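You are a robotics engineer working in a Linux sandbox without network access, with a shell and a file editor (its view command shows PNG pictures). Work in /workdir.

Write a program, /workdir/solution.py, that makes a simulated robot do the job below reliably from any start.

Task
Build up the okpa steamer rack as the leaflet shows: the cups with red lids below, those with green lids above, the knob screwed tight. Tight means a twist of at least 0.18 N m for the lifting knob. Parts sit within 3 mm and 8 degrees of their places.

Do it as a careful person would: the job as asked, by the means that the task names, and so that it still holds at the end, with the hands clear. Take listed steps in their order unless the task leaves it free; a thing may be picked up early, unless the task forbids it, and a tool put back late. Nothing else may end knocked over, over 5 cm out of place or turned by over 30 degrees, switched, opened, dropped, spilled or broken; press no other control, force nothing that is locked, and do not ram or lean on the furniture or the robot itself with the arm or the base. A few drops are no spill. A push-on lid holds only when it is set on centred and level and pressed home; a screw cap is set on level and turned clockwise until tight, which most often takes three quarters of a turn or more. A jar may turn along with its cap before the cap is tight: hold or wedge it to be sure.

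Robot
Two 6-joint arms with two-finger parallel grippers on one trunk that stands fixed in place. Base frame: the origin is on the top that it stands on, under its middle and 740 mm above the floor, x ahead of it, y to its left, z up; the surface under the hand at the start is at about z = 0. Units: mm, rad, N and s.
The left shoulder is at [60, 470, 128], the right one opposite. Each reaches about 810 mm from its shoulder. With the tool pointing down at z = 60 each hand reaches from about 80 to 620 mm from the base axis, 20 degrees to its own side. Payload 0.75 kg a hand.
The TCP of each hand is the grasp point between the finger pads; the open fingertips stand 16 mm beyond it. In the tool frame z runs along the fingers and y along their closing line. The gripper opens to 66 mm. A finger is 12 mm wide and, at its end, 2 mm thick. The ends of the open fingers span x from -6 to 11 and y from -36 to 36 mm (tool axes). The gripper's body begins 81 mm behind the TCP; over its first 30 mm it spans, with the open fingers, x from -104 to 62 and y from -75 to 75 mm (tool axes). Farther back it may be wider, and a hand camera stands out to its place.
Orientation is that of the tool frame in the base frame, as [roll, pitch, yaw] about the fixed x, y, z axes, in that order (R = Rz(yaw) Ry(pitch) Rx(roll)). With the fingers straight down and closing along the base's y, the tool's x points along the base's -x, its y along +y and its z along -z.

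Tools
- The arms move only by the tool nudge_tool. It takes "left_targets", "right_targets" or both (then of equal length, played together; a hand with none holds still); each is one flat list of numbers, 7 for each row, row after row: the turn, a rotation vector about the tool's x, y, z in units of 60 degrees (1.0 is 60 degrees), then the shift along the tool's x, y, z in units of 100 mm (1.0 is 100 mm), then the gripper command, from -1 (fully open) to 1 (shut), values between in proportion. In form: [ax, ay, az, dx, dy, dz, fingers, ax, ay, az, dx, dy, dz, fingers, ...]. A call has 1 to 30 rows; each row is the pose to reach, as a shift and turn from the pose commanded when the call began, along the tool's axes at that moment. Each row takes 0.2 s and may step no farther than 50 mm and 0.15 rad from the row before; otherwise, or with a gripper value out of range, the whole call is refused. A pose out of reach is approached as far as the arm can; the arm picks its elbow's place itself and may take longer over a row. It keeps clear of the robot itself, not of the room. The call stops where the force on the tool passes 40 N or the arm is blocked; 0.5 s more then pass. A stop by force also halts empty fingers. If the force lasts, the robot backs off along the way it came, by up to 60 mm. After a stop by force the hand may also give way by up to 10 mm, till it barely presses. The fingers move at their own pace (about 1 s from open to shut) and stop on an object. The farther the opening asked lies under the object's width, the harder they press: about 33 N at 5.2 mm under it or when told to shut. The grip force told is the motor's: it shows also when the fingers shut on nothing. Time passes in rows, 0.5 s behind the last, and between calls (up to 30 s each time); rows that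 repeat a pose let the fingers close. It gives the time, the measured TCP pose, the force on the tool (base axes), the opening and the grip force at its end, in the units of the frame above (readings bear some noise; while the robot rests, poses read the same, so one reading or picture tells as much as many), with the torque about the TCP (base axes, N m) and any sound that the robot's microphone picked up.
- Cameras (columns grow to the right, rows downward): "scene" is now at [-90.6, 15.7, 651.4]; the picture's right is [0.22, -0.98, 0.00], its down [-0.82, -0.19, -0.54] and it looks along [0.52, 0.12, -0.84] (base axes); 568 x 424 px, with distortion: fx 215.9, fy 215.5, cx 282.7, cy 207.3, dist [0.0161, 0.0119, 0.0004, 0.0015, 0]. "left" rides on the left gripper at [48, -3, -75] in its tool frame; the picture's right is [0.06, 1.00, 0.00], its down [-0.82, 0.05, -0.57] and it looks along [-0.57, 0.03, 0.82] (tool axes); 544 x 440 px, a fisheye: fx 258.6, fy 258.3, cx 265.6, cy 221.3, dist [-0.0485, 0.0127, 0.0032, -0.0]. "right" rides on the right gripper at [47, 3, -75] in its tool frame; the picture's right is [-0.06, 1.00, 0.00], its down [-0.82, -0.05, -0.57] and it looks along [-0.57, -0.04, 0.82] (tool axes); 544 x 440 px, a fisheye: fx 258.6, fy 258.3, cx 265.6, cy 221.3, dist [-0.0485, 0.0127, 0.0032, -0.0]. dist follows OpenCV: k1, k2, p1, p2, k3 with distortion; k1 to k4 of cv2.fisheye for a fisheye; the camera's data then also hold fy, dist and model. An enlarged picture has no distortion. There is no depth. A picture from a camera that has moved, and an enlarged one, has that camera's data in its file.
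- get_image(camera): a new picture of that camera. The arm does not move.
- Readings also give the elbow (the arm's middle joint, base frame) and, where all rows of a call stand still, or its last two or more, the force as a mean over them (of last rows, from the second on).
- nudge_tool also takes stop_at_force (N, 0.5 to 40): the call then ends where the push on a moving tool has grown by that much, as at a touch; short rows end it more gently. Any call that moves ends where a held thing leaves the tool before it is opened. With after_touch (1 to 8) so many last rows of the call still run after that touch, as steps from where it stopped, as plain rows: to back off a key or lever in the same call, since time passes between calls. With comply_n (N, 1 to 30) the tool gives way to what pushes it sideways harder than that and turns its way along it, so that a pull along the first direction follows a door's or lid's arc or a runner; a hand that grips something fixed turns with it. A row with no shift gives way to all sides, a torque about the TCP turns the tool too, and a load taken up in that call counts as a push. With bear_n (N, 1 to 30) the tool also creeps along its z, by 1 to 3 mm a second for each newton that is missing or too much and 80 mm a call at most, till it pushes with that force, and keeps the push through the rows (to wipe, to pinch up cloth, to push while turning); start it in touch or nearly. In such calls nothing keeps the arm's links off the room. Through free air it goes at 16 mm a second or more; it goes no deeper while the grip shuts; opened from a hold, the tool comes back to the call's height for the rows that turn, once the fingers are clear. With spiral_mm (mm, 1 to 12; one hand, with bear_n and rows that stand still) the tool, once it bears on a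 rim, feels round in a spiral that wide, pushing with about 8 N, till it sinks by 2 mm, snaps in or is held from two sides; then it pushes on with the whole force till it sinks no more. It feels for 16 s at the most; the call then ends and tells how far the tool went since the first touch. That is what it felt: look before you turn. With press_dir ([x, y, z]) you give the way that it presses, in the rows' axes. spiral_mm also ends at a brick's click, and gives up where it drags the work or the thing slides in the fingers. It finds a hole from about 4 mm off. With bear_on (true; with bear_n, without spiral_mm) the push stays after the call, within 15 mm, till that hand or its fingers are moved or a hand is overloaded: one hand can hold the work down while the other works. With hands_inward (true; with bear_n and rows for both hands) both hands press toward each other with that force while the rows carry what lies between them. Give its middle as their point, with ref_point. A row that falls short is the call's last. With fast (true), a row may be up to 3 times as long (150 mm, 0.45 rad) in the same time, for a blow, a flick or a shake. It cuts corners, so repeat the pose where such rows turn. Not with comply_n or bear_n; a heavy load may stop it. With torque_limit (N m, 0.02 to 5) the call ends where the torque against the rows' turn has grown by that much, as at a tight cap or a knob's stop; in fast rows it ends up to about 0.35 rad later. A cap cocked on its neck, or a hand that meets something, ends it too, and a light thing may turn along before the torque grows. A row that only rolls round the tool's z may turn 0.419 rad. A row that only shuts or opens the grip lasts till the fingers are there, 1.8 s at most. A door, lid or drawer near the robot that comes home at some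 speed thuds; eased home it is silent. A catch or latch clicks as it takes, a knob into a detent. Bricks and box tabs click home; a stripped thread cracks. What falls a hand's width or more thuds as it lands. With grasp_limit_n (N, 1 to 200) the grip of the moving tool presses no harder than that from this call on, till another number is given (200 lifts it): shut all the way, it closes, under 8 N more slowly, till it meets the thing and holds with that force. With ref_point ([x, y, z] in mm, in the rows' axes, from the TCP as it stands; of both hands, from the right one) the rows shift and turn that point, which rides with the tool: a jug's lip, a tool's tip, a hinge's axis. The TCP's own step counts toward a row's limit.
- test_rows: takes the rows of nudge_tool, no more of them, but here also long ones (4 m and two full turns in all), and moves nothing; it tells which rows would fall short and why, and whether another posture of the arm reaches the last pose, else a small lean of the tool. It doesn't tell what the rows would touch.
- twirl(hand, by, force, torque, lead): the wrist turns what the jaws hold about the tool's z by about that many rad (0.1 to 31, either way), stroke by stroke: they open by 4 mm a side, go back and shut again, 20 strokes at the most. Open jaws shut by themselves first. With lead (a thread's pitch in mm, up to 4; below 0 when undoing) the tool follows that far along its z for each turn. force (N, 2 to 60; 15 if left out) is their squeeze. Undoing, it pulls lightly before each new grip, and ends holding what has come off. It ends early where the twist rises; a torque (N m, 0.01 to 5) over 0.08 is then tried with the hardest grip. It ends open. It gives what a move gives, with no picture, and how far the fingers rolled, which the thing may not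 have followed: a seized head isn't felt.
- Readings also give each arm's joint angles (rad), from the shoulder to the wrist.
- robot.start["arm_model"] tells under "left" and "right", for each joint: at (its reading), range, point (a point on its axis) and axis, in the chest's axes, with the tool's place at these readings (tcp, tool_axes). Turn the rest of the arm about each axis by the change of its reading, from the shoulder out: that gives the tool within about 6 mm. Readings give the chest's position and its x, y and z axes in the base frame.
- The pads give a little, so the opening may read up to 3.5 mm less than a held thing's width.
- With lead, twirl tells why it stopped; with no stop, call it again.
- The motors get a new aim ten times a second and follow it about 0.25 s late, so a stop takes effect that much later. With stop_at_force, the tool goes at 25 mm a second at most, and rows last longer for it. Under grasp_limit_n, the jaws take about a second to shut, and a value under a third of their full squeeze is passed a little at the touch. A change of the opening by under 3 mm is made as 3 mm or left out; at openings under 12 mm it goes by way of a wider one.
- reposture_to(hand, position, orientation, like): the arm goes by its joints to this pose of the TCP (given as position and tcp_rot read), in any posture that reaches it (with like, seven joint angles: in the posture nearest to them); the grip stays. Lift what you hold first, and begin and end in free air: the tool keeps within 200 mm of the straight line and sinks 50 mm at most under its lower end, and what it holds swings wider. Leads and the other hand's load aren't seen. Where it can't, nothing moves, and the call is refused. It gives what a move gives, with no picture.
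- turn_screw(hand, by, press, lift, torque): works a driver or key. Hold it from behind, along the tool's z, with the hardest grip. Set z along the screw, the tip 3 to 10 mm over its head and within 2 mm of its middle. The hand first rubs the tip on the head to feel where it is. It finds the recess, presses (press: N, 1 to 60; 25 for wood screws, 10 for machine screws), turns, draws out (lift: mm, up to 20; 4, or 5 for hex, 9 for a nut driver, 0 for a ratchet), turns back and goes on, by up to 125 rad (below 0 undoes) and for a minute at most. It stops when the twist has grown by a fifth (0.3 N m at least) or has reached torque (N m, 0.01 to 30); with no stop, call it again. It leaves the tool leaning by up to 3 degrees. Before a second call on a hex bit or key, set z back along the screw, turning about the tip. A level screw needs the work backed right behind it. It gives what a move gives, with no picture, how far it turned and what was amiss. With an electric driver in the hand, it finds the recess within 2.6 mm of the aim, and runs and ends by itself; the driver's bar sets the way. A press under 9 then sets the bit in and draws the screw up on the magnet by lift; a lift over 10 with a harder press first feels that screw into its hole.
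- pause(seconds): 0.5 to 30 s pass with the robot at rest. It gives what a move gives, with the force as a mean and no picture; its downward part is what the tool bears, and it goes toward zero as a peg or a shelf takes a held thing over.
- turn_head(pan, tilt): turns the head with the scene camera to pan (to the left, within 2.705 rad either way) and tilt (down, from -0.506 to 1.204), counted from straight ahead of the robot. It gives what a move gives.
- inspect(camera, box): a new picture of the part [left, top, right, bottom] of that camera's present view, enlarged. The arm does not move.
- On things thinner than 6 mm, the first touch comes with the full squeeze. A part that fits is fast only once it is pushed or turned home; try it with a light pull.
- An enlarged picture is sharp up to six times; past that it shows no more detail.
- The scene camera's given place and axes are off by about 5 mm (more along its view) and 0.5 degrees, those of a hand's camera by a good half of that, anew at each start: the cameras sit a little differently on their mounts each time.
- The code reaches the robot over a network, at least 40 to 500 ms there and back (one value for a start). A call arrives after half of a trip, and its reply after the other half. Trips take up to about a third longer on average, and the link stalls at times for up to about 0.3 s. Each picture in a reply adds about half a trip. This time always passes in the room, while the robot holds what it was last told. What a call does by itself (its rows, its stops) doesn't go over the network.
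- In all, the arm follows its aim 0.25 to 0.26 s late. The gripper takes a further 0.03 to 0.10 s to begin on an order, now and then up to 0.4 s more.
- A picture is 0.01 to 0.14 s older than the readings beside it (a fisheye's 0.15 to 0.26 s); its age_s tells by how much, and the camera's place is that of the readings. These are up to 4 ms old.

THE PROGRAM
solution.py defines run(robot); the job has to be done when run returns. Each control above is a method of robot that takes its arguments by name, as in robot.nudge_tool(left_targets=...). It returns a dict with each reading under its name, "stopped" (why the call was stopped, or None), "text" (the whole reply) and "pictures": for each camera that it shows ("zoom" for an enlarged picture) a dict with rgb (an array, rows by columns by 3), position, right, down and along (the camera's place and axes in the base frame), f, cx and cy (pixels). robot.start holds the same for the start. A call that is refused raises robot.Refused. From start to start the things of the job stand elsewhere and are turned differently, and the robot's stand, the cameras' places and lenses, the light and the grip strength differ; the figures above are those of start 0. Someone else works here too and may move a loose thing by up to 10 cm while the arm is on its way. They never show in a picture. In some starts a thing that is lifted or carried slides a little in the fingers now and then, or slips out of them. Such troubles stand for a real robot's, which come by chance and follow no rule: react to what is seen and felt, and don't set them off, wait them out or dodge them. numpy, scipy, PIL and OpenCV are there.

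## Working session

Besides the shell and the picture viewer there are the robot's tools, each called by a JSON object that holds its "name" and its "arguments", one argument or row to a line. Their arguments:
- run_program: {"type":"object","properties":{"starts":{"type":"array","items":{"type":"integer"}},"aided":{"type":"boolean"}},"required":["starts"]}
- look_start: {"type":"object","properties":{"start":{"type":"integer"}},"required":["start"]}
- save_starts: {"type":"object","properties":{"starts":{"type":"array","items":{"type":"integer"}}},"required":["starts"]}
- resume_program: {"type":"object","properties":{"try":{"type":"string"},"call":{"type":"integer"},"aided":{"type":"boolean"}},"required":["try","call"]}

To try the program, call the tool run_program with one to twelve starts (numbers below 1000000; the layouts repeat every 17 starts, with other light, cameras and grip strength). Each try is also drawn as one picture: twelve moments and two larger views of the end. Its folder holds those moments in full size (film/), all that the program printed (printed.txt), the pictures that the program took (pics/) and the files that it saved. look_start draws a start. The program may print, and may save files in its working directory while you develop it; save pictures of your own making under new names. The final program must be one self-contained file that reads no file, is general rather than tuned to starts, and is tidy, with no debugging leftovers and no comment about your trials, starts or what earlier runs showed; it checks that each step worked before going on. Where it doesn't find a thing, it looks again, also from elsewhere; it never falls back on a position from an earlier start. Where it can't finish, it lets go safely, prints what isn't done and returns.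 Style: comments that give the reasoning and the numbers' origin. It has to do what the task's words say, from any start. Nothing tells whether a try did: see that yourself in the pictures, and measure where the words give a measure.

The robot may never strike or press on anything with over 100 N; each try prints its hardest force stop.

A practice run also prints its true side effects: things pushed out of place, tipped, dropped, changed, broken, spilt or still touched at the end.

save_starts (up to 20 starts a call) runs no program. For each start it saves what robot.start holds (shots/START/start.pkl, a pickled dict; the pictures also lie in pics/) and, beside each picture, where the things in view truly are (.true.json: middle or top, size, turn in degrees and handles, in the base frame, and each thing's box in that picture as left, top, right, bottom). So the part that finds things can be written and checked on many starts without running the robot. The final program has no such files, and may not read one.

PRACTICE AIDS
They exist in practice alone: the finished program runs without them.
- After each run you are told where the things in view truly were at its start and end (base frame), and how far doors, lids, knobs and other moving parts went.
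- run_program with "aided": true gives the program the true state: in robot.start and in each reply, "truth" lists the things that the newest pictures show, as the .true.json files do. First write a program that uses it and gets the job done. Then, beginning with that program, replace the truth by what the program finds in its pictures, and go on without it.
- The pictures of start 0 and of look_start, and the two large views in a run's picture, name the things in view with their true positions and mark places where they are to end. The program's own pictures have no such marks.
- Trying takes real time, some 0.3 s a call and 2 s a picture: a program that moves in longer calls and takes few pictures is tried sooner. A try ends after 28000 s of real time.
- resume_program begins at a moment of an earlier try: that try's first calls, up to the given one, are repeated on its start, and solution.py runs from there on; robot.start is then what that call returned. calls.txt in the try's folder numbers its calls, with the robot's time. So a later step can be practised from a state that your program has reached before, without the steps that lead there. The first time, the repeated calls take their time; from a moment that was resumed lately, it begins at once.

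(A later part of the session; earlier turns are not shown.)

```bash
cd /workdir && wc -l src/*.py solution.py && cat dev/build.py && cat src/a_geometry.py src/b_shapes.py
```

```text
    94 src/a_geometry.py
   207 src/b_shapes.py
   330 src/c_vision.py
   269 src/d_arm.py
   281 src/e_room.py
   209 src/f_plan.py
   320 src/g_job.py
  1710 solution.py
  3420 total
"""python3 dev/build.py [driver.py ...] -> solution.py (and dev/core.py without driver)"""
import glob,sys
core=''.join(open(f).read() for f in sorted(glob.glob('/workdir/src/*.py')))
open('/workdir/dev/core.py','w').write(core)
open('/workdir/solution.py','w').write(core.rstrip('\n')+'\n'+''.join('\n\n'+open(f).read() for f in sys.argv[1:]))
"""Builds up the okpa steamer rack: tier, red cups, sleeve, tier, green cups, knob.

The arms are too soft and their readings too far off to work blind, so all
places come from pictures, by fitting the parts' outlines to the edges seen:

1. The scene camera finds the parts. Its frame, levelled to the table, is the world.
2. Each hand looks at those parts from several postures, which calibrates its arm.
3. Each part is measured again before it is gripped, once more in the fingers
   over its place, and a last time after it is let go.

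Units are mm, rad, N and s. A pose is a 4 x 4 matrix. A part's own frame lies
in the middle of its underside, with z up its axis.
"""
import functools
import itertools
from collections import namedtuple

import cv2
import numpy as np
from numpy.linalg import inv, norm
from scipy.optimize import least_squares
from scipy.spatial import ConvexHull
from scipy.spatial.transform import Rotation

DEG = np.pi / 180
X, Y, Z = np.eye(3)


class Trouble(Exception):
    """A step did not work; the text says what was seen or felt."""


# ---------------------------------------------------------------- geometry

def pose(at=(0, 0, 0), turn=(0, 0, 0)):
    """Poses from places and rotation vectors; leading dimensions broadcast."""
    at, turn = np.broadcast_arrays(np.asarray(at, float), np.asarray(turn, float))
    m = np.zeros(at.shape[:-1] + (4, 4))
    m[..., :3, :3] = Rotation.from_rotvec(turn.reshape(-1, 3).copy()).as_matrix().reshape(at.shape + (3,))
    m[..., :3, 3] = at
    m[..., 3, 3] = 1
    return m


def about(axis, angle):
    return pose(turn=np.multiply.outer(angle, axis))


def lifted(m, height):
    return pose(height * Z) @ m


def backed(tool, height):
    """As lifted; but fingers that close on a slant come and go square to it, or one would hit the part."""
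    closing = tool[..., :3, 1]
    up = Z - closing * np.where(abs(closing[..., 2:]) > .15, closing[..., 2:], 0)
    return pose(height * up / np.maximum(up[..., 2:], .1)) @ tool


def place(m, points):
    """Points of the frame m, in the frame that m is given in."""
    return points @ np.swapaxes(m[..., :3, :3], -1, -2) + m[..., None, :3, 3]


def gap(a, b):
    """Shift and turn (six numbers, world axes) that take pose a to pose b."""
    return np.r_[b[:3, 3] - a[:3, 3], Rotation.from_matrix(b[:3, :3] @ a[:3, :3].T).as_rotvec()]


def moved(m, step):
    """The inverse of gap: moved(a, gap(a, b)) is b."""
    return pose(m[:3, 3] + step[:3], step[3:]) @ pose(-m[:3, 3]) @ m


def heading(m):
    return np.arctan2(m[1, 0], m[0, 0])


def tilt(m):
    return np.arccos(np.clip(m[2, 2], -1, 1))


def unit(v):
    return v / (norm(v, axis=-1, keepdims=True) + 1e-12)


def wrap(angle, period=2 * np.pi):
    return (angle + period / 2) % period - period / 2


def ramp(value, low, high):
    return np.clip((value - low) / (high - low), 0, 1)


# ------------------------------------------------------------------ shapes

# What lies on the inner side of an edge. The last three tell an outline from the
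# shadows and parallel edges near it; the others mirror too much to be relied on.
METAL, YELLOW, WHITE, DARK, RED, GREEN = range(6)


def ring(radius, z, x=0.0, y=0.0):
    """Points and tangents of a level circle."""
    count = int(12 * np.sqrt(radius))
    a = (np.arange(count) + .5) * 2 * np.pi / count
    out = np.c_[np.cos(a), np.sin(a), 0 * a]
    return radius * out + (x, y, z), np.cross(Z, out)


def line(a, b):
    """Points and tangents of a straight edge."""
    a, b = np.array(a, float), np.array(b, float)
    count = int(2.6 * np.sqrt(norm(b - a)))
    share = (np.arange(count)[:, None] + .5) / count
    return a + share * (b - a), np.tile(unit(b - a), (count, 1))


class Shape:
    """A turned part, as the cameras see it and as it stands in the way.

    profiles: runs of (radius, z, colour of the face that follows), drawn upward.
    marks: further edges. solids: further cones (z0, r0, z1, r1, holes).
    plate: radius, thickness and holes (x, y, radius) of a disc at its foot.
    rough: how far the true outline may stray from this one; ribs: how much farther at its widest.
    """

    def __init__(self, profiles, marks=(), solids=(), plate=None, rough=.1, ribs=0.0):
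        self.marks, self.rough, self.ribs = [(p, t, 0 * p) for p, t in marks], rough, ribs
        self.faces = [(a, b) for run in profiles for a, b in zip(run, run[1:]) if b[1] > a[1]]
        self.cones = [(a[1], a[0], b[1], b[0], ()) for a, b in self.faces] + list(solids)
        if plate:
            radius, top, holes = plate
            self.cones.append((0, radius, top, radius, holes))
            for outward, (x, y, r) in [(1, (0, 0, radius))] + [(-1, hole) for hole in holes]:
                points, tangents = ring(r, top, x, y)
                self.marks.append((points, tangents, outward * np.cross(tangents, Z)))
        self.height = max(c[2] for c in self.cones)
        self.radius = max(max(c[1], c[3]) for c in self.cones)
        rims = []
        for run in profiles:
            for before, (r, z, colour), after in zip(run, run[1:], run[2:]):
                points, tangents = ring(r, z)
                out = np.cross(tangents, Z)
                back, on = (unit((v[0] - r) * out + (v[1] - z) * Z) for v in (before, after))
                rims.append((points, tangents, back, on, np.tile([before[2], colour], (len(out), 1))))
        self.rims = [np.concatenate(column) for column in zip(*rims)]
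        self.skin = np.vstack([ring(r, z)[0][::3] for z0, r0, z1, r1, _ in self.cones
                               for r, z in ((r0, z0), (r1, z1))])

    def edges(self, eye):
        """Points, tangents, inward directions, colours and roughness of the edges that show from eye."""
        points, tangents, back, on, colours = self.rims
        sight = unit(eye - points)
        facing = np.c_[(np.cross(back, tangents) * sight).sum(1), (np.cross(tangents, on) * sight).sum(1)] > 0
        # A top that is seen at under 30 degrees mirrors the room, whatever its colour.
        colours = np.where(((on[:, 2] == 0) & facing[:, 1] & (abs(sight[:, 2]) < .5))[:, None], METAL, colours)
        # A crease within one colour is too faint to use, except on metal.
        shows = facing.any(1) & ~(facing.all(1) & (colours[:, 0] == colours[:, 1]) & (colours[:, 0] != METAL))
        seen = np.where(facing, colours, -1)
        inward = np.where(seen[:, :1] >= seen[:, 1:], back, on)
        found = [(points[shows], tangents[shows], inward[shows], seen.max(1)[shows])]
        for (r0, z0, colour), (r1, z1, _) in self.faces:
            grazing = (r0 + (r1 - r0) * (eye[2] - z0) / (z1 - z0)) / (norm(eye[:2]) + 1e-9)
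            if z1 - z0 > 3 and abs(grazing) < 1:
                for side in (-1, 1):
                    a = np.arctan2(eye[1], eye[0]) + side * np.arccos(grazing)
                    out = np.array([np.cos(a), np.sin(a), 0])
                    p, t = line(r0 * out + z0 * Z, r1 * out + z1 * Z)
                    found.append((p, t, 0 * p - out, np.full(len(p), colour)))
        found = [(*edge, self.rough + self.ribs * (norm(edge[0][:, :2], axis=1) > self.radius - .1)) for edge in found]
        # Where a plate's wall shows, its bevel and its lower edge crowd round the upper one.
        found += [(p, t, t, np.full(len(p), METAL), self.rough + .7 * ramp((wall * unit(eye - p)).sum(1), 0, .2))
                  for p, t, wall in self.marks]
        return [np.concatenate(column) for column in zip(*found)]

    def hides(self, points, eye):
        """Which points the part hides from eye. It is shrunk by 0.3 mm, so as to keep its own outline."""
        ray = unit(eye - points)
        rise = np.where(abs(ray[:, 2]) < 1e-6, 1e-6, ray[:, 2])
        hidden = np.zeros(len(points), bool)
        for z0, r0, z1, r1, holes in self.cones:
            ends = np.sort((np.array([[z0 + .1], [z1 - .1]]) - points[:, 2]) / rise, axis=0)
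            ends = np.clip(ends, .3, norm(eye - points, axis=1))
            slope = (r1 - r0) / (z1 - z0)
            wide, widens = r0 - .3 + slope * (points[:, 2] - z0), slope * rise
            a = (ray[:, :2] ** 2).sum(1) - widens ** 2
            b = (points[:, :2] * ray[:, :2]).sum(1) - wide * widens
            for t in (*ends, np.clip(-b / np.maximum(a, 1e-9), *ends)):
                at = points[:, :2] + t[:, None] * ray[:, :2]
                inside = (ends[1] > ends[0]) & (norm(at, axis=1) < wide + t * widens)
                for x, y, r in holes:
                    inside &= norm(at - (x, y), axis=1) > r + .3
                hidden |= inside
        return hidden

    def distance(self, points):
        """How far points lie outside the part, holes counted as filled."""
        r, z = np.hypot(points[..., 0], points[..., 1]), points[..., 2]
        least = np.inf
        for z0, r0, z1, r1, _ in self.cones:
            side, end = r - np.interp(z, (z0, z1), (r0, r1)), np.maximum(z0 - z, z - z1)
            outside = np.hypot(np.maximum(side, 0), np.maximum(end, 0))
            least = np.minimum(least, outside + np.minimum(np.maximum(side, end), 0))
        return least


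class Block:
    """A convex piece of the robot, given by its two ends (z, x from, x to, y from, y to)."""

    def __init__(self, *ends, spacing=8):
        ends = np.array(ends, float)
        size = np.ptp(ends[:, 1:3]), np.ptp(ends[:, 3:]), np.ptp(ends[:, 0])
        grid = np.array(list(itertools.product(*(np.linspace(0, 1, int(s / spacing) + 2) for s in size))))
        u, v, w = grid[(grid % 1 == 0).any(1)].T
        z, x0, x1, y0, y1 = (ends[0] + np.outer(w, ends[1] - ends[0])).T
        self.skin = np.c_[x0 + u * (x1 - x0), y0 + v * (y1 - y0), z]
        self.planes = np.unique(ConvexHull(self.skin).equations.round(5), axis=0)

    def hides(self, points, eye):
        """As Shape.hides, but grown by 1.5 mm, so that the piece's own outline isn't taken for a part's."""
        normals, offsets = self.planes[:, :3], self.planes[:, 3] - 1.5
        at_eye = normals @ eye + offsets
        if at_eye.max() < 10:       # the camera's own housing
            return np.zeros(len(points), bool)
        at_point = points @ normals.T + offsets
        crossing = at_point / (at_point - at_eye + 1e-9)
        enters = np.where(at_eye < at_point, crossing, 0).max(1)
        leaves = np.where(at_eye >= at_point, crossing, 1).min(1)
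        return np.maximum(enters, 0) < np.minimum(leaves, 1)


class Thing:
    """A shape at a pose."""

    def __init__(self, shape, at, kind=None):
        self.shape, self.pose, self.kind = shape, at, kind
        self.shown = 0.0        # in the last fit: the share of its outline that was in view
        self.support = 0.0      # and the share of that which lay on edges
        self.origin = at        # where it was last taken from
        self.carrier = None     # once it is in the rack: what holds it, a tier or the stand
        self.seat = None        # and its pose in the frame of that

    @property
    def middle(self):
        return self.pose[:3, 3] + self.pose[:3, 2] * self.shape.height / 2

    @property
    def skin(self):
        return place(self.pose, self.shape.skin)

    def distance(self, points):
        return self.shape.distance(place(inv(self.pose), points))


# The parts' sizes, as fitted to their outlines in enlarged pictures.
PLATE, HUB, SLEEVE, COLLAR, STUD_TOP = 2.6, 30.0, 40.0, 44.4, 158.7
ROD_TOP = COLLAR + HUB + SLEEVE + HUB       # where the knob ends up
THREAD_TOP = 150.4                          # down to here the knob slides over the stud
SQUARE_TOP = 138.0                          # above this the rod tapers
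CUP_SHOULDER = 29.5                         # a cup hangs in its hole by this step
BOARD = 9.0                                 # the wooden boards that parts may stand on
HOLES = [(58.8 * np.cos(a), 58.8 * np.sin(a), 25.1) for a in np.array([45, 135, 225, 315]) * DEG]
SQUARE = np.array([(1, 1), (-1, 1), (-1, -1), (1, -1)])


def cup_shape(lid):
    return Shape([[(0, .5, YELLOW), (20.1, .5, YELLOW), (24.9, CUP_SHOULDER, WHITE), (27.5, CUP_SHOULDER, WHITE),
                   (27.75, 40.8, lid), (28.05, 50.5, lid), (27.05, 51.5, lid), (0, 51.5, lid)]], rough=.2)


SHAPES = {
    'stand': Shape([[(11.85, 4.8, METAL), (11.85, COLLAR, METAL), (0, COLLAR, METAL)],
                    [(2.85, ROD_TOP, METAL), (2.85, STUD_TOP - 1, METAL), (2, STUD_TOP, METAL)]],
                   marks=[line((*5 * c, COLLAR), (*5 * c, SQUARE_TOP)) for c in SQUARE],
                   solids=[(COLLAR, 5.2, 141, 5.2, ())], plate=(89.68, 4.8, ())),
    'tier': Shape([[(11.9, PLATE, METAL), (11.9, HUB, METAL), (0, HUB, METAL)]],
                  marks=[line((*4.9 * SQUARE[i - 1], HUB), (*4.9 * SQUARE[i], HUB)) for i in range(4)],
                  plate=(93.8, PLATE, HOLES)),
    'red cup': cup_shape(RED),
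    'green cup': cup_shape(GREEN),
    'sleeve': Shape([[(0, 0, METAL), (13, 0, METAL), (13, SLEEVE, METAL), (0, SLEEVE, METAL)]],
                    marks=[ring(7, 0), ring(7, SLEEVE)]),
    'knob': Shape([[(0, 0, DARK), (16.5, 0, DARK), (17.5, 3.5, DARK), (17.5, 24.3, DARK), (15, 28, DARK), (0, 28, DARK)]],
                  rough=.15, ribs=.5),      # ten ribs stand out to a radius of 18
}
BORE = Shape([[(0, 0, DARK), (3, 0, DARK), (3, .2, DARK), (0, .2, DARK)]])      # the black hole in the knob's underside


def column(x, y, z, height, radius, narrowing=0):
    profile = [(0, 0, METAL), (radius, 0, METAL), (radius - narrowing, height, METAL), (0, height, METAL)]
    return Thing(Shape([profile]), pose((x, y, z)))


# What is fixed and must be kept clear of, as measured in pictures. Wide columns stand for flat faces.
FIXTURES = [column(0, 0, 0, 30, 50), column(0, 0, 0, 700, 30),                  # the robot's trunk
            *(column(60, y, 0, height, radius)                                  # the arms' feet, as wide as test_rows has them
              for y in (470, -470) for height, radius in ((87, 114), (170, 58))),
            column(9540, 0, 0, 270, 9000, 80),                                  # the leaflet, which leans back
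            column(300, -9590, 0, 2000, 9000)]                                  # the wall on the right
```

```bash
cd /workdir && cat src/c_vision.py
```

```text
# ------------------------------------------------------------------ vision

# A thing's visible edge points in space and in the picture, and what share of all its edges they are.
Outline = namedtuple('Outline', 'points uv normals colours rough shown')


class View:
    """A picture with its camera's pose, and the pieces of the robot that were in the way."""

    def __init__(self, picture, at, blockers=()):
        self.rgb, self.pose, self.blockers = picture['rgb'], at, list(blockers)
        self.focal = np.array([picture['f'], picture.get('fy', picture['f'])])
        self.centre = np.array([picture['cx'], picture['cy']])
        self.model, self.dist = picture.get('model'), picture.get('dist')
        smooth = cv2.GaussianBlur(self.rgb.astype(np.float32), (0, 0), .7)
        self.tone = 20 * np.sqrt(smooth + 10)       # evens out the grain between dark and bright
        # Shares of the brightness don't depend on the light. Red minus green reads
        # 0.47 on a red lid, -0.31 on a green one and under 0.1 on all else.
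        r, g, b = np.moveaxis(smooth, -1, 0)
        total = r + g + b + 30
        warm = (r - g) / total
        self.colours = {RED: ramp(warm, .15, .35), GREEN: ramp(-warm, .08, .24), DARK: -1.5 * np.log(total)}
        self.fields = {}

    def pixels(self, points):
        p = place(inv(self.pose), points)
        if self.model == 'fisheye':
            off = np.hypot(p[..., 0], p[..., 1]) + 1e-9
            angle = np.arctan2(off, p[..., 2])
            u = p[..., :2] * (angle * np.polyval([*self.dist[::-1], 1], angle ** 2) / off)[..., None]
        else:
            u = p[..., :2] / np.maximum(p[..., 2:], 1)
            if self.model:
                k1, k2, p1, p2, k3 = self.dist
                x, y, rr = u[..., 0], u[..., 1], (u ** 2).sum(-1)
                u = u * np.polyval([k3, k2, k1, 1], rr)[..., None] + np.stack(
                    [2 * p1 * x * y + p2 * (rr + 2 * x * x), 2 * p2 * x * y + p1 * (rr + 2 * y * y)], -1)
        return u * self.focal + self.centre

    def covers(self, uv):
        inside = ((uv > 3) & (uv < np.array(self.rgb.shape[1::-1]) - 4)).all(-1)
        if self.model == 'fisheye':     # its picture is round
            inside &= norm(uv - self.centre, axis=-1) < .48 * self.rgb.shape[1]
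        return inside

    def outline(self, thing, others=None):
        """The thing's visible edges. Without others, only its own body counts as hiding them."""
        eye = self.pose[:3, 3]
        own = inv(thing.pose)
        points, tangents, inward, colours, rough = thing.shape.edges(place(own, eye)[0])
        keep = np.flatnonzero(~thing.shape.hides(points, place(own, eye)[0]))
        uv = self.pixels(place(thing.pose, points))
        keep = keep[np.unique(uv[keep] // 3 @ (1, 1e4), return_index=True)[1]]      # crowded points tell no more than one
        whole = max(len(keep), 1)
        if others is not None:
            keep = keep[self.covers(uv[keep])]
            for other in (*others, *self.blockers):
                if other is not thing and len(keep):
                    back = inv(other.pose)
                    keep = keep[~other.shape.hides(place(back @ thing.pose, points[keep]), place(back, eye)[0])]
        points, uv = points[keep], uv[keep]
        along, inward = (self.pixels(place(thing.pose, points + .1 * d[keep])) - uv for d in (tangents, inward))
        normals = unit(along)[:, ::-1] * (1, -1)
        normals[(inward * normals).sum(1) > 0] *= -1
        return Outline(place(thing.pose, points), uv, normals, colours[keep], rough[keep], len(keep) / whole)

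    def crossings(self, uv, normals, colours, span):
        """Offsets and weights of the four best edges within span pixels along each normal."""
        steps = np.arange(-span - 3, span + 3.1, .5)
        along = normals[:, None, ::-1] * (1, -1)

        def profile(image, aside):
            grid = (uv[:, None] + steps[:, None] * normals[:, None] + aside * along).astype(np.float32)
            return cv2.remap(image, grid, None, cv2.INTER_CUBIC, borderMode=cv2.BORDER_REPLICATE)

        tone = np.mean([profile(self.tone, aside) for aside in (-1.5, 0, 1.5)], axis=0)
        slope = norm(tone[:, 2:] - tone[:, :-2], axis=2)
        left, mid, right = slope[:, 4:-6], slope[:, 5:-5], slope[:, 6:-4]
        # The grain makes slopes of about 2; stronger edges count more, up to a point.
        weights = ((mid >= left) & (mid > right)) * np.sqrt(ramp(mid, 2.5, 20))
        offsets = steps[6:-6] + .25 * (left - right) / np.minimum(left - 2 * mid + right, -1e-6)
        for colour in set(colours) & set(self.colours):
            share = profile(self.colours[colour], 0)[colours == colour]
            weights[colours == colour] *= ramp(share[:, :-12] - share[:, 12:], .1, .5)
        best = np.argsort(-weights, axis=1)[:, :4]
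        return np.take_along_axis(offsets, best, 1), np.take_along_axis(weights, best, 1)

    def match(self, things, others):
        """How much edge there is right under the things' outlines."""
        total = 0.0
        for outline in (self.outline(thing, others) for thing in things):
            if outline.shown:
                offsets, weights = self.crossings(*outline[1:4], 3)
                total += (weights * np.exp(-.5 * (offsets / .7) ** 2)).max(1).sum()
        return total

    def field(self, colour):
        """The edges' directions as vectors of length up to 1; with doubled angles where their sign is unknown."""
        if colour not in self.fields:
            image = self.colours.get(colour, self.tone)
            gx, gy = (cv2.Sobel(image, cv2.CV_32F, *order) / 8 for order in ((1, 0), (0, 1)))
            if colour in self.colours:
                field = -np.dstack([gx, gy]) / np.sqrt(gx * gx + gy * gy + .06 ** 2)[..., None]
            else:
                xx, xy, yy = (cv2.GaussianBlur((a * b).sum(2), (0, 0), .8) for a, b in ((gx, gx), (gx, gy), (gy, gy)))
                field = np.dstack([xx - yy, 2 * xy]) / (xx + yy + 3 ** 2)[..., None]
            self.fields[colour] = cv2.GaussianBlur(field, (0, 0), .6)
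        return self.fields[colour]

    def slide(self, uv, normals, colours, span):
        """Slides an outline over the picture by up to span pixels: the best score (up to 1) and its shift."""
        if len(uv) == 0:
            return 0.0, np.zeros(2)
        uv = np.rint(uv).astype(int)
        corner, size = uv.min(0), np.ptp(uv, axis=0) + 1
        doubled = np.c_[normals[:, 0] ** 2 - normals[:, 1] ** 2, 2 * normals.prod(1)]
        colours = np.maximum(colours, WHITE)        # the edges without a sign share one field
        scores = 0
        for colour in set(colours):
            these = colours == colour
            stencil = np.zeros((size[1], size[0], 2), np.float32)
            np.add.at(stencil, tuple((uv - corner)[these].T[::-1]), (doubled if colour == WHITE else normals)[these])
            patch = cv2.warpAffine(self.field(colour), np.c_[np.eye(2), span - corner], (size + 2 * span).tolist(),
                                   flags=cv2.INTER_NEAREST)
            scores = scores + cv2.matchTemplate(patch, stencil, cv2.TM_CCORR)
        v, u = np.unravel_index(scores.argmax(), scores.shape)
        return scores[v, u] / len(uv), np.array([u, v]) - span


class Freedom:
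    """Lets some things and views move together in a fit, by about spread: shift and turn in the axes of pivot."""

    def __init__(self, members, pivot, spread):
        self.members, self.pivot, self.spread = members, pivot, np.array(spread, float)


def alone(thing, shift, turn, rise=None, spin=None):
    """The freedom of a single thing in world axes; rise and spin are for z where they differ."""
    rise, spin = shift if rise is None else rise, turn if spin is None else spin
    return Freedom([thing], pose(thing.middle), [shift, shift, rise, turn, turn, spin])


def fit(views, things, freedoms, others=(), span=8):
    """Moves what is free until the things' outlines lie on the edges in the views.

    Each outline point is drawn to the edges near it, at first to all within span
    pixels and at last only to those within one. Returns the covariance of the
    freedoms and leaves each thing's support and shown share with it.
    """
    spread = np.concatenate([f.spread for f in freedoms])
    used = np.zeros(len(spread))            # in units of spread, so the prior is the identity
    knowledge = np.eye(len(spread))
    for reach in [span] + [s for s in (12, 8, 5, 3) if s < span] + [3]:
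        slopes, offsets, weights, slack, owners = [], [], [], [], []
        for thing in things:
            thing.support = thing.shown = 0.0
            for view in views:
                points, uv, normals, colours, rough, shown = view.outline(thing, (*things, *others))
                if len(points) == 0:
                    continue
                thing.shown = max(thing.shown, shown)
                pull = np.stack([((view.pixels(points + .01 * axis) - uv) * normals).sum(1) / .01
                                 for axis in (X, Y, Z)], 1)
                slopes.append(np.hstack([
                    ((thing in f.members) - (view in f.members)) * part @ f.pivot[:3, :3]
                    for f in freedoms for part in (pull, np.cross(points - f.pivot[:3, 3], pull))]) * spread)
                offset, weight = view.crossings(uv, normals, colours, reach)
                offsets.append(offset)
                weights.append(weight)
                slack.append((rough * norm(pull, axis=1))[:, None])
                owners += [thing] * len(points)
        if not owners:
            break
        slopes, offsets, weights, slack = map(np.vstack, (slopes, offsets, weights, slack))
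        step = np.zeros(len(spread))
        for blur in np.geomspace(reach / 2, max(reach / 6, .7), 10):
            blur = np.hypot(blur, slack)
            near = weights * np.exp(-.5 * ((offsets - (slopes @ step)[:, None]) / blur) ** 2)
            near /= (near.sum(1, keepdims=True) + .15) * (2 * blur) ** 2     # 0.15: the edge may be missing
            knowledge = slopes.T @ (slopes * near.sum(1)[:, None]) + np.eye(len(spread))
            step = np.linalg.solve(knowledge, slopes.T @ (near * offsets).sum(1) - used)
        used += step
        for f, change in zip(freedoms, (step * spread).reshape(-1, 6)):
            change = f.pivot @ pose(change[:3], change[3:]) @ inv(f.pivot)
            for member in f.members:
                member.pose = change @ member.pose
        matched = ((abs(offsets - (slopes @ step)[:, None]) < 1 + 1.5 * slack) * ramp(weights, 0, .5)).max(1)
        for thing in set(owners):
            thing.support = matched[[owner is thing for owner in owners]].mean()
    return inv(knowledge) * np.outer(spread, spread)


def refit(views, thing, freedoms, others, guesses=()):
    """Seeks a thing that fits poorly at the guessed poses, and farther round along the ways that freedoms(spread) leave it.

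    With more room an outline may settle on other edges, so the farther place has to fit clearly better.
    Tells whether the thing was moved.
    """
    first = best = dict(vars(thing))
    score = thing.support
    wide, = freedoms(4)
    steps = np.diag(wide.spread * (1.5, 1.5, 1.5, 2, 2, 2))[wide.spread > (3, 3, 3, 5 * DEG, 5 * DEG, 5 * DEG)]
    around = [wide.pivot @ pose(step[:3], step[3:]) @ inv(wide.pivot) @ thing.pose for step in (*steps, *-steps)]
    for handicap, start, spread in [(.06, thing.pose, 4)] + [(.12, start, 2) for start in (*guesses, *around)]:
        if score < 1 - handicap:
            thing.pose = start
            fit(views, [thing], freedoms(spread), others, 16)
            if thing.support - handicap > score and thing.shown > .7 * first['shown']:
                best, score = dict(vars(thing)), thing.support - handicap
    vars(thing).update(best)
    return best is not first


def locate(view, things):
    """Finds a hand camera's pose from known things, though it be 10 degrees off. Returns its covariance, or None."""
    start, tries = view.pose, []
    for roll in np.array([-4, 0, 4]) * DEG:
        view.pose = start @ about(Z, roll)
        outlines = [view.outline(thing, things)[1:4] for thing in things]
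        uv, normals, colours = map(np.concatenate, zip(*outlines))
        middle = norm(uv - view.centre, axis=1) < 220       # here a turn of the camera only shifts the picture
        score, shift = view.slide(uv[middle], normals[middle], colours[middle], 45)
        tries.append((score, view.pose @ pose(turn=np.r_[shift[1], -shift[0], 0] / view.focal[0])))
    view.pose = max(tries, key=lambda pair: pair[0])[1]
    for span in (20, 5):
        covariance = fit([view], things, [Freedom([view], pose(view.pose[:3, 3]), [12] * 3 + [3 * DEG] * 3)], span=span)
    shown = sum(thing.shown for thing in things)
    return covariance if shown > 1.5 and sum(thing.support * thing.shown for thing in things) > .7 * shown else None


TABLE = np.array([[-60, -640], [640, 760]])     # the part of the table that is searched: all that the arms reach
GRAIN = 1.25                                    # mm of table per pixel of a plan view


def plan_view(views):
    """Joins views taken from one point into one that looks straight down; level circles stay circles in it."""
    eye = views[0].pose[:3, 3]
    rows, columns = ((TABLE[1] - TABLE[0]) / GRAIN).astype(int)
    v, u = np.mgrid[:rows, :columns]
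    ground = np.dstack([TABLE[1, 0] - GRAIN * v, TABLE[1, 1] - GRAIN * u, 0 * u])
    total, weight = np.zeros((rows, columns, 3)), np.full((rows, columns, 1), 1e-9)
    for view in views:
        uv = view.pixels(ground)
        margin = np.minimum(uv, np.array(view.rgb.shape[1::-1]) - uv).min(2)
        share = (view.covers(uv) * ramp(margin, 0, 30))[..., None]       # feathered, so seams make no edges
        total += share * cv2.remap(view.rgb, uv.astype(np.float32), None, cv2.INTER_CUBIC)
        weight += share
    at = pose(eye)
    at[:3, :3] = np.array([-Y, -X, -Z]).T
    cy, cx = (TABLE[1] - eye[:2]) / GRAIN
    return View({'rgb': total / weight, 'f': eye[2] / GRAIN, 'cx': cx, 'cy': cy}, at, views[0].blockers)


def resting(shape, lean, direction):
    """A part's pose on the table, its middle over the origin and its axis leaning toward direction."""
    m = about(Z, direction) @ about(Y, lean) @ pose(-shape.height / 2 * Z)
    return lifted(m, -place(m, shape.skin)[:, 2].min())


def ways_to_lie(kind):
    """Pairs of lean and direction. A tapered cup lies at 75 degrees; a tier repeats every quarter turn."""
    if kind == 'stand':
        return [(0, 0)]
    if kind == 'tier':
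        return [(0, a) for a in np.arange(0, 90, 7.5) * DEG]
    if 'cup' in kind:
        return [(0, 0), (np.pi, 0)] + [(75 * DEG, a) for a in np.arange(0, 360, 15) * DEG]
    return [(0, 0)] + [(np.pi / 2, a) for a in np.arange(0, 180, 15) * DEG]


def align(view, thing, span, others=None):
    """Shifts a thing over the table, by up to span mm, to where its outline fits best. Returns the score."""
    _, uv, normals, colours, _, shown = view.outline(thing, others)
    per_mm = (view.pixels(thing.middle + np.array([X, Y])) - view.pixels(thing.middle[None])).T
    score, shift = view.slide(uv, normals, colours, int(min(span * norm(per_mm, 2), 150)))
    thing.pose = pose((*np.linalg.lstsq(per_mm, shift, rcond=.05)[0], 0)) @ thing.pose
    return score * ramp(shown, 0, .6)


def on_floor(view, thing, floor, others):
    """A part's pose if it rests at that height: within 20 mm of where it was, it is shifted to fit the view."""
    probe = Thing(thing.shape, lifted(thing.pose, floor - thing.skin[:, 2].min()))
    align(view, probe, 20, [other for other in others if other is not thing])
    return probe.pose


def turn_over(views, thing, others):
    """The knob's outline doesn't tell its ends apart; if its bore shows on top, its pose is reversed. Tells whether it was."""
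    top = thing.pose @ pose(thing.shape.height * Z)
    for view in views if thing.kind == 'knob' else ():
        _, uv, normals, colours, _, shown = view.outline(Thing(BORE, top), others)
        # The bore scores over 0.9, a plain top under 0.7.
        if shown > .9 and (colours == DARK).all() and view.slide(uv, normals, colours, 5)[0] > .8:
            thing.pose = top @ about(X, np.pi)
            return True
    return False


def guess(view, kind, floor, spot, span, ways, others=None):
    """The score of the best of some ways for a part to lie at the height floor within span mm of spot, and that part."""
    found = []
    for lean, direction in ways:
        thing = Thing(SHAPES[kind], pose((*spot[:2], floor)) @ resting(SHAPES[kind], lean, direction), kind)
        found.append((align(view, thing, span, others) - .04 * (lean > 0), thing))      # in doubt it stands
    return max(found, key=lambda pair: pair[0])


def peaks(plan, depth, least, apart, height=0):
    """The deepest spots in a map of depths over a plan view, so far apart, as places at that height."""
    eye, spots = plan.pose[:3, 3], []
    while depth.max() > least:
        v, u = np.unravel_index(depth.argmax(), depth.shape)
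        spots.append(eye[:2] - ((u, v) - plan.centre)[::-1] * (eye[2] - height) / plan.focal[0])
        cv2.circle(depth, (int(u), int(v)), int(apart / GRAIN), 0, -1)
    return spots


def depth_in(mask):
    return GRAIN * cv2.distanceTransform(mask.astype(np.uint8), cv2.DIST_L2, 3)


def spots_for(plan, kind, floor):
    """Where to look for a part, how far round each place, and lying in which ways. A cup's lid gives it away unless it is upturned."""
    span = 110 if SHAPES[kind].radius > 50 else 50
    everywhere = itertools.product(*(np.arange(low + span, high, 2 * span) for low, high in TABLE.T))
    if 'cup' not in kind:
        return [(spot, span, ways_to_lie(kind)) for spot in everywhere]
    lids = plan.colours[RED if 'red' in kind else GREEN] > .5
    lids = peaks(plan, depth_in(lids), 3, 35, floor + 35)       # a lid seen edge on is still 11 mm wide
    return [(spot, 40, ways_to_lie(kind)) for spot in lids] + [(spot, span, [(np.pi, 0)]) for spot in everywhere]
```

```bash
cd /workdir && cat src/d_arm.py
```

```text
# -------------------------------------------------------------------- arms

# The chain of robot.start['arm_model']: each joint's place in the link before it, and its axis.
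LINKS = [((0, 0, 0), Z), ((0, 0, 0), Y), ((59.5, 0, 300), Y), ((0, 0, 200), Z), ((0, 0, 100), Y), ((0, 0, 199.7), Z)]
JOINT_RANGE = np.array([[-3.054, -1.815, .035, -3.054, -1.833, -3.054], [3.054, 1.222, 3.107, 3.054, 2.199, 3.054]])
UPPER_ARM, FOREARM, HAND = np.hypot(59.5, 300), 300.0, 199.7
ELBOW_SET = np.arctan2(59.5, 300)
OPEN = 66.0
LIFT = 85.0                 # lifted by this, a part clears the cups that stand on the boards
DOWN = about(Y, np.pi)      # the tool with its fingers straight down

# How far each joint's command has to lead it, as fitted to the readings: against the arm's weight
# and the friction that this adds (both per mm of the hand's lever), and against plain friction.
SAG = np.array([0, .28, .13, .6, .6, 0]) * DEG / 100
DRAG = np.array([0, .17, .07, 0, 0, 0]) * DEG / 100
FRICTION = np.array([.15, .24, .25, .15, .17, .2]) * DEG

# The robot's pieces, as (link, block), measured in pictures. The last link's frame is the tool's.
BODY = [(1, Block((110, -25, 25, -35, 35), (310, -25, 25, -35, 35), spacing=50)),
        (2, Block((-40, -35, 35, -50, 50), (300, -25, 25, -35, 35), spacing=40)),
        (5, Block((-230, -30, 30, -40, 40), (-96, -28, 28, -30, 30), spacing=20)),     # wrist
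        (5, Block((-96, -33, 30, -76, 76), (-72, -24, 18, -76, 76))),                  # the fingers' rail
        (5, Block((-93, 20, 63, -10, 10), (-72, 42, 63, -10, 10))),                    # hand camera
        (5, Block((-130, -110, -25, -21, 21), (-88, -110, -62, -21, 21)))]             # block on the other side
SHOULDER = [Block((-20, -18, 18, -52, 52), (50, -15, 15, -50, 50)),     # these two hit nothing, but hide what lies by the foot
            Block((50, -15, 15, -25, 25), (110, -15, 15, -25, 25))]
FINGER = [Block((16, -6, 6, 0, 2), (-38, -26, 26, 0, 19), spacing=6), Block((-38, -28, 28, 0, 24), (-72, -20, 20, 0, 26))]

# What may be off about an arm, and by about how much (see the task's notes on readings and cameras):
# the joints' zeros, the place and lean of its foot, the place and turn of its camera on the hand.
DOUBT = np.r_[[3 * DEG] * 6, 8, 8, 4, .5 * DEG, .5 * DEG, 1e-6, [2.5] * 3, [.3 * DEG] * 3]


def chain(foot, q):
    """The frames of the six links for joint angles q (..., 6)."""
    frames = [foot]
    for i, (at, axis) in enumerate(LINKS):
        frames.append(frames[-1] @ pose(at, np.multiply.outer(q[..., i], axis)))
    return frames[1:]


def solve(foot, tool):
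    """Joint angles for tool poses, elbow up and wrist bent forward; NaN where they are out of reach."""
    tool = inv(foot) @ tool
    x, y, z = np.moveaxis(tool[..., :3, 3] - HAND * tool[..., :3, 2], -1, 0)
    bend = (x * x + y * y + z * z - UPPER_ARM ** 2 - FOREARM ** 2) / (2 * UPPER_ARM * FOREARM)
    bend = np.arccos(np.where(abs(bend) < 1, bend, np.nan))
    waist = np.arctan2(y, x)
    lean = np.arctan2(np.hypot(x, y), z) - np.arctan2(FOREARM * np.sin(bend), UPPER_ARM + FOREARM * np.cos(bend))
    r = about(Y, -np.nan_to_num(lean + bend)) @ about(Z, -waist) @ tool
    return np.stack([waist, lean - ELBOW_SET, bend + ELBOW_SET, np.arctan2(r[..., 1, 2], r[..., 0, 2]),
                     np.arccos(np.clip(r[..., 2, 2], -1, 1)), np.arctan2(r[..., 2, 1], -r[..., 2, 0])], -1)


def camera_pose(picture):
    m = pose(picture['position'])
    m[:3, :3] = Rotation.from_matrix(np.array([picture['right'], picture['down'], picture['along']]).T).as_matrix()
    return m


class Arm:
    """One arm, worked in joint angles, with its friction and its calibration allowed for."""

    def __init__(self, robot, name):
        self.robot, self.name = robot, name
        self.side = 1 if name == 'left' else -1
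        self.mirror = np.array([-self.side, 1, 1, -self.side, 1, -self.side])
        self.foot = pose((60, 470 * self.side, 128))
        self.load, self.grip = None, None       # the part in the fingers, and the tool's pose in its frame
        self.note(robot.start)
        self.mount = inv(self.nominal(self.q)) @ camera_pose(robot.start['pictures'][name])
        self.mount[:3, 3] = 47.5, -3 * self.side, -75
        self.errors, self.sightings = np.zeros(len(DOUBT)), []
        self.command = None         # the commanded joint angles, while they are known
        self.opening = OPEN
        self.hover = None           # the pose from which the tool last went down among things

    def note(self, reply):
        self.reply = reply
        self.q = np.delete(reply[self.name + '_joint angles'], 2) * self.mirror     # the third reading is a dummy
        self.width = reply[self.name + '_grip_width']
        if self.load:
            self.load.pose = self.tool() @ inv(self.grip)

    def nominal(self, q):
        return chain(self.foot, q)[-1]

    def frames(self, q, errors=None):
        """Where the links truly are at the readings q."""
        errors = self.errors if errors is None else errors
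        return chain(self.foot @ pose(errors[6:9], errors[9:12]), q + errors[:6])

    def tool(self, q=None):
        return self.frames(self.q if q is None else q)[-1]

    def joints(self, tool):
        """The readings at which the tool truly has these poses."""
        return solve(self.foot @ pose(self.errors[6:9], self.errors[9:12]), tool) - self.errors[:6]

    def eye(self, q, errors=None):
        errors = self.errors if errors is None else errors
        return self.frames(q, errors)[-1] @ pose(errors[12:15], errors[15:18]) @ self.mount

    def pieces(self, q, width):
        frames = self.frames(q)
        sides = [frames[-1] @ about(Z, turn) @ pose(width / 2 * Y) for turn in (0, np.pi)]
        return [Thing(block, side) for side in sides for block in FINGER] + [Thing(block, frames[i]) for i, block in BODY]

    def blockers(self):
        return self.pieces(self.q, self.width) + [Thing(block, self.frames(self.q)[1]) for block in SHOULDER]

    def learn(self, seen, covariance):
        """Adds a camera pose, found from known things at the present readings, and solves the calibration anew."""
        unmodelled = np.diag([.8] * 3 + [.12 * DEG] * 3) ** 2
        self.sightings.append((self.q, seen, inv(np.linalg.cholesky(covariance + unmodelled))))

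        def misfit(scaled):
            return np.concatenate([scaled] + [weigh @ gap(self.eye(q, scaled * DOUBT), camera)
                                              for q, camera, weigh in self.sightings])

        self.errors = least_squares(misfit, self.errors / DOUBT, loss='soft_l1', f_scale=2.5).x * DOUBT

    def leads(self, q):
        """By how much the commands must lead the joints at q, to move them down (first row) or up in angle."""
        frames = chain(self.foot, q)
        hand = place(frames[-1], -120 * Z)[0]
        lever = np.array([np.cross(m[:3, :3] @ axis, hand - m[:3, 3])[2] for m, (_, axis) in zip(frames, LINKS)])
        if self.load and self.load.kind == 'tier':      # it adds a quarter to the weight
            lever *= 1.25
        return SAG * lever + np.outer((-1, 1), FRICTION + DRAG * abs(lever))

    def resume(self):
        """Rows count from the commanded pose, which can't be read; this sets it to a known one close by."""
        self.command = self.q + self.leads(self.q).mean(0)
        tool = self.nominal(self.command)
        self.note(self.robot.reposture_to(
            hand=self.name, position=tool[:3, 3].tolist(),
            orientation=Rotation.from_matrix(tool[:3, :3]).as_euler('xyz').tolist(),
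            like=np.insert(self.command * self.mirror, 2, 0).tolist()))

    def targets(self, poses):
        """The rows through these poses, of which the first is the commanded one."""
        steps = [gap(np.eye(4), inv(poses[0]) @ m) for m in poses[1:]]
        rows = [[*step[3:] / (60 * DEG), *step[:3] / 100, 1 - 2 * self.opening / OPEN] for step in steps]
        return {self.name + '_targets': np.ravel(rows).tolist()}

    def play(self, poses, **options):
        self.note(self.robot.nudge_tool(**self.targets(poses), **options))

    def may_reach(self, tool):
        """Whether the robot, which keeps clear of its foot by a measure of its own, lets the tool come down to this pose."""
        inward = (self.foot - tool)[:3, 3] * (1, 1, 0)
        if norm(inward) > 250:
            return True
        if self.command is None:
            self.resume()
        tool = pose(5 * unit(inward)) @ tool        # to spare, for the corrections on the way
        down = self.joints(np.array([backed(tool, height) for height in (LIFT, LIFT / 2, -3)]))
        path = np.vstack([np.linspace(self.command, down[0], 12), down[1:]])
        return 'fall short' not in self.robot.test_rows(**self.targets(self.nominal(path)))['text']

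    def send(self, commands, **options):
        """Plays commanded joint angles as rows, with rows put in between where the steps are too long."""
        poses = [self.nominal(self.command)]
        for before, after in zip([self.command, *commands], commands):
            step = gap(poses[-1], self.nominal(after))
            count = int(max(norm(step[:3]) / 46, norm(step[3:]) / .14)) + 1
            poses += list(self.nominal(np.linspace(before, after, count + 1)[1:]))
        for first in range(0, len(poses) - 1, 22):      # 22 rows stay under half a turn
            self.play(poses[first:first + 23], **options)
            if self.reply['stopped'] or 'out of reach' in self.reply['text']:
                self.command = None
                raise Trouble(f"the {self.name} arm stopped short: {self.reply['stopped'] or 'out of reach'}")
        self.command = commands[-1]

    def follow(self, path, rest=2, **options):
        """Takes the readings through path and rests for so many rows. Each command leads its joint the way it has to go."""
        if self.command is None:
            self.resume()
        commands, last = [self.command], self.q
        for q in path:
            going = abs(q - last) > .06 * DEG       # a reading's steps are 0.088 degrees
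            down, up = self.leads(q)
            commands.append(np.where(going, q + np.where(q > last, up, down), commands[-1]))
            last = np.where(going, q, last)
        self.send(commands[1:] + commands[-1:] * rest, **options)

    def dipped(self, q, depth):
        """The readings q with the shoulder alone turned, so that the tool sinks by depth."""
        return q + np.eye(6)[1] * depth / norm((self.tool(q) - self.foot)[:2, 3])

    def dip(self, depth):
        """Lowers the tool by the shoulder alone; returns how far it sank.

        A joint sticks and slips by some 0.3 degrees, so a straight way strays by 2 mm.
        But the stud is about level with the shoulder, whose errors there only change the depth.
        """
        height = self.tool()[2, 3]
        self.follow(np.linspace(self.q, self.dipped(self.q, depth), 4)[1:])
        return height - self.tool()[2, 3]

    def trim(self, goal, within):
        """Sets the tool so that a dip would take it to within so many mm of goal. Tells whether it was so already.

        The wrist does the most, at the cost of a slight tilt: its short lever makes its slips small.
        """
        ease = np.array([.1, 0, .08, 1, 1, 1]) * DEG
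        weigh = 1 / np.array([.3, .3, 3, .7 * DEG, .7 * DEG, DEG])
        owed = np.zeros(6)
        for tries in range(5):
            q = self.dipped(self.q, (self.tool() - goal)[2, 3])
            miss = gap(self.tool(q), goal)
            if norm(miss[:2]) < within and norm(miss[3:]) < (1 + within) * DEG:
                return tries == 0
            slopes = weigh[:, None] * np.array([gap(self.tool(q), self.tool(q + step)) for step in np.diag(ease)]).T
            step = ease * np.linalg.solve(slopes.T @ slopes + np.eye(6), slopes.T @ (weigh * miss))
            aim = self.q + step + np.where(step * owed > 0, owed, 0)        # a joint that stuck is asked for more
            self.follow([aim])
            owed = aim - self.q
        return False

    def line(self, goal, stride=25):
        """The readings along a straight way from the present pose to goal."""
        start = self.tool()
        step = gap(start, goal)
        count = int(max(norm(step[:3]), norm(step[3:]) * 300) / stride) + 1
        path = self.joints(np.array([moved(start, step * (i + 1) / count) for i in range(count)]))
        if not ((path > JOINT_RANGE[0]) & (path < JOINT_RANGE[1])).all():
            raise Trouble(f'the {self.name} arm does not reach')
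        return path

    def arc(self, q, bulge=0, stride=40):
        """The readings along a way straight in the joints, with bulge added at its middle; it eases in and out."""
        share = np.linspace(0, 1, 41)[:, None]
        curve = self.q + (1 - np.cos(np.pi * share)) / 2 * (q - self.q) + np.sin(np.pi * share) * bulge
        stops = self.nominal(curve)
        steps = np.array([gap(a, b) for a, b in zip(stops, stops[1:])])
        along = np.cumsum([0, *np.maximum(norm(steps[:, :3], axis=1), 300 * norm(steps[:, 3:], axis=1))])
        count = int(along[-1] / stride) + 1
        rows = np.cumsum([.5] + [1] * (count - 1) + [.5]) / count * along[-1]
        return np.stack([np.interp(rows, along, joint) for joint in curve.T], 1)

    def posture(self, inward, radius, height, lean, roll):
        """The readings for a place by the foot: its bearing from ahead, and the fingers' outward lean, in degrees."""
        plane = pose(self.foot[:3, 3] * (1, 1, 0)) @ about(Z, -self.side * inward * DEG)
        return self.joints(plane @ pose((radius, 0, height)) @ about(Y, -lean * DEG) @ DOWN @ about(Z, self.side * roll * DEG))

    def rise(self):
        """Goes straight up again, to where the hand is clear of things."""
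        off = np.zeros(3) if self.hover is None else (self.tool() - self.hover)[:3, 3]
        if off[2] < -5:
            self.follow(self.line(backed(pose(off) @ self.hover, -off[2]), 15))

    def roll(self, angle, stride=.4, **options):
        """Turns the last joint alone, by stride in each row. Tells whether a torque_limit stopped it."""
        if self.command is None:
            self.resume()
        self.play(about(Z, np.linspace(0, angle, int(abs(angle) / stride) + 2)), **options)
        stopped = self.reply['stopped']
        self.command = None if stopped else self.command + np.eye(6)[5] * angle
        if stopped and 'torque' not in stopped:
            raise Trouble(f'the {self.name} wrist stopped short: {stopped}')
        return bool(stopped)

    def jaws(self, opening, force=200):
        self.opening = opening
        self.follow([self.q], rest=0, grasp_limit_n=force)
```

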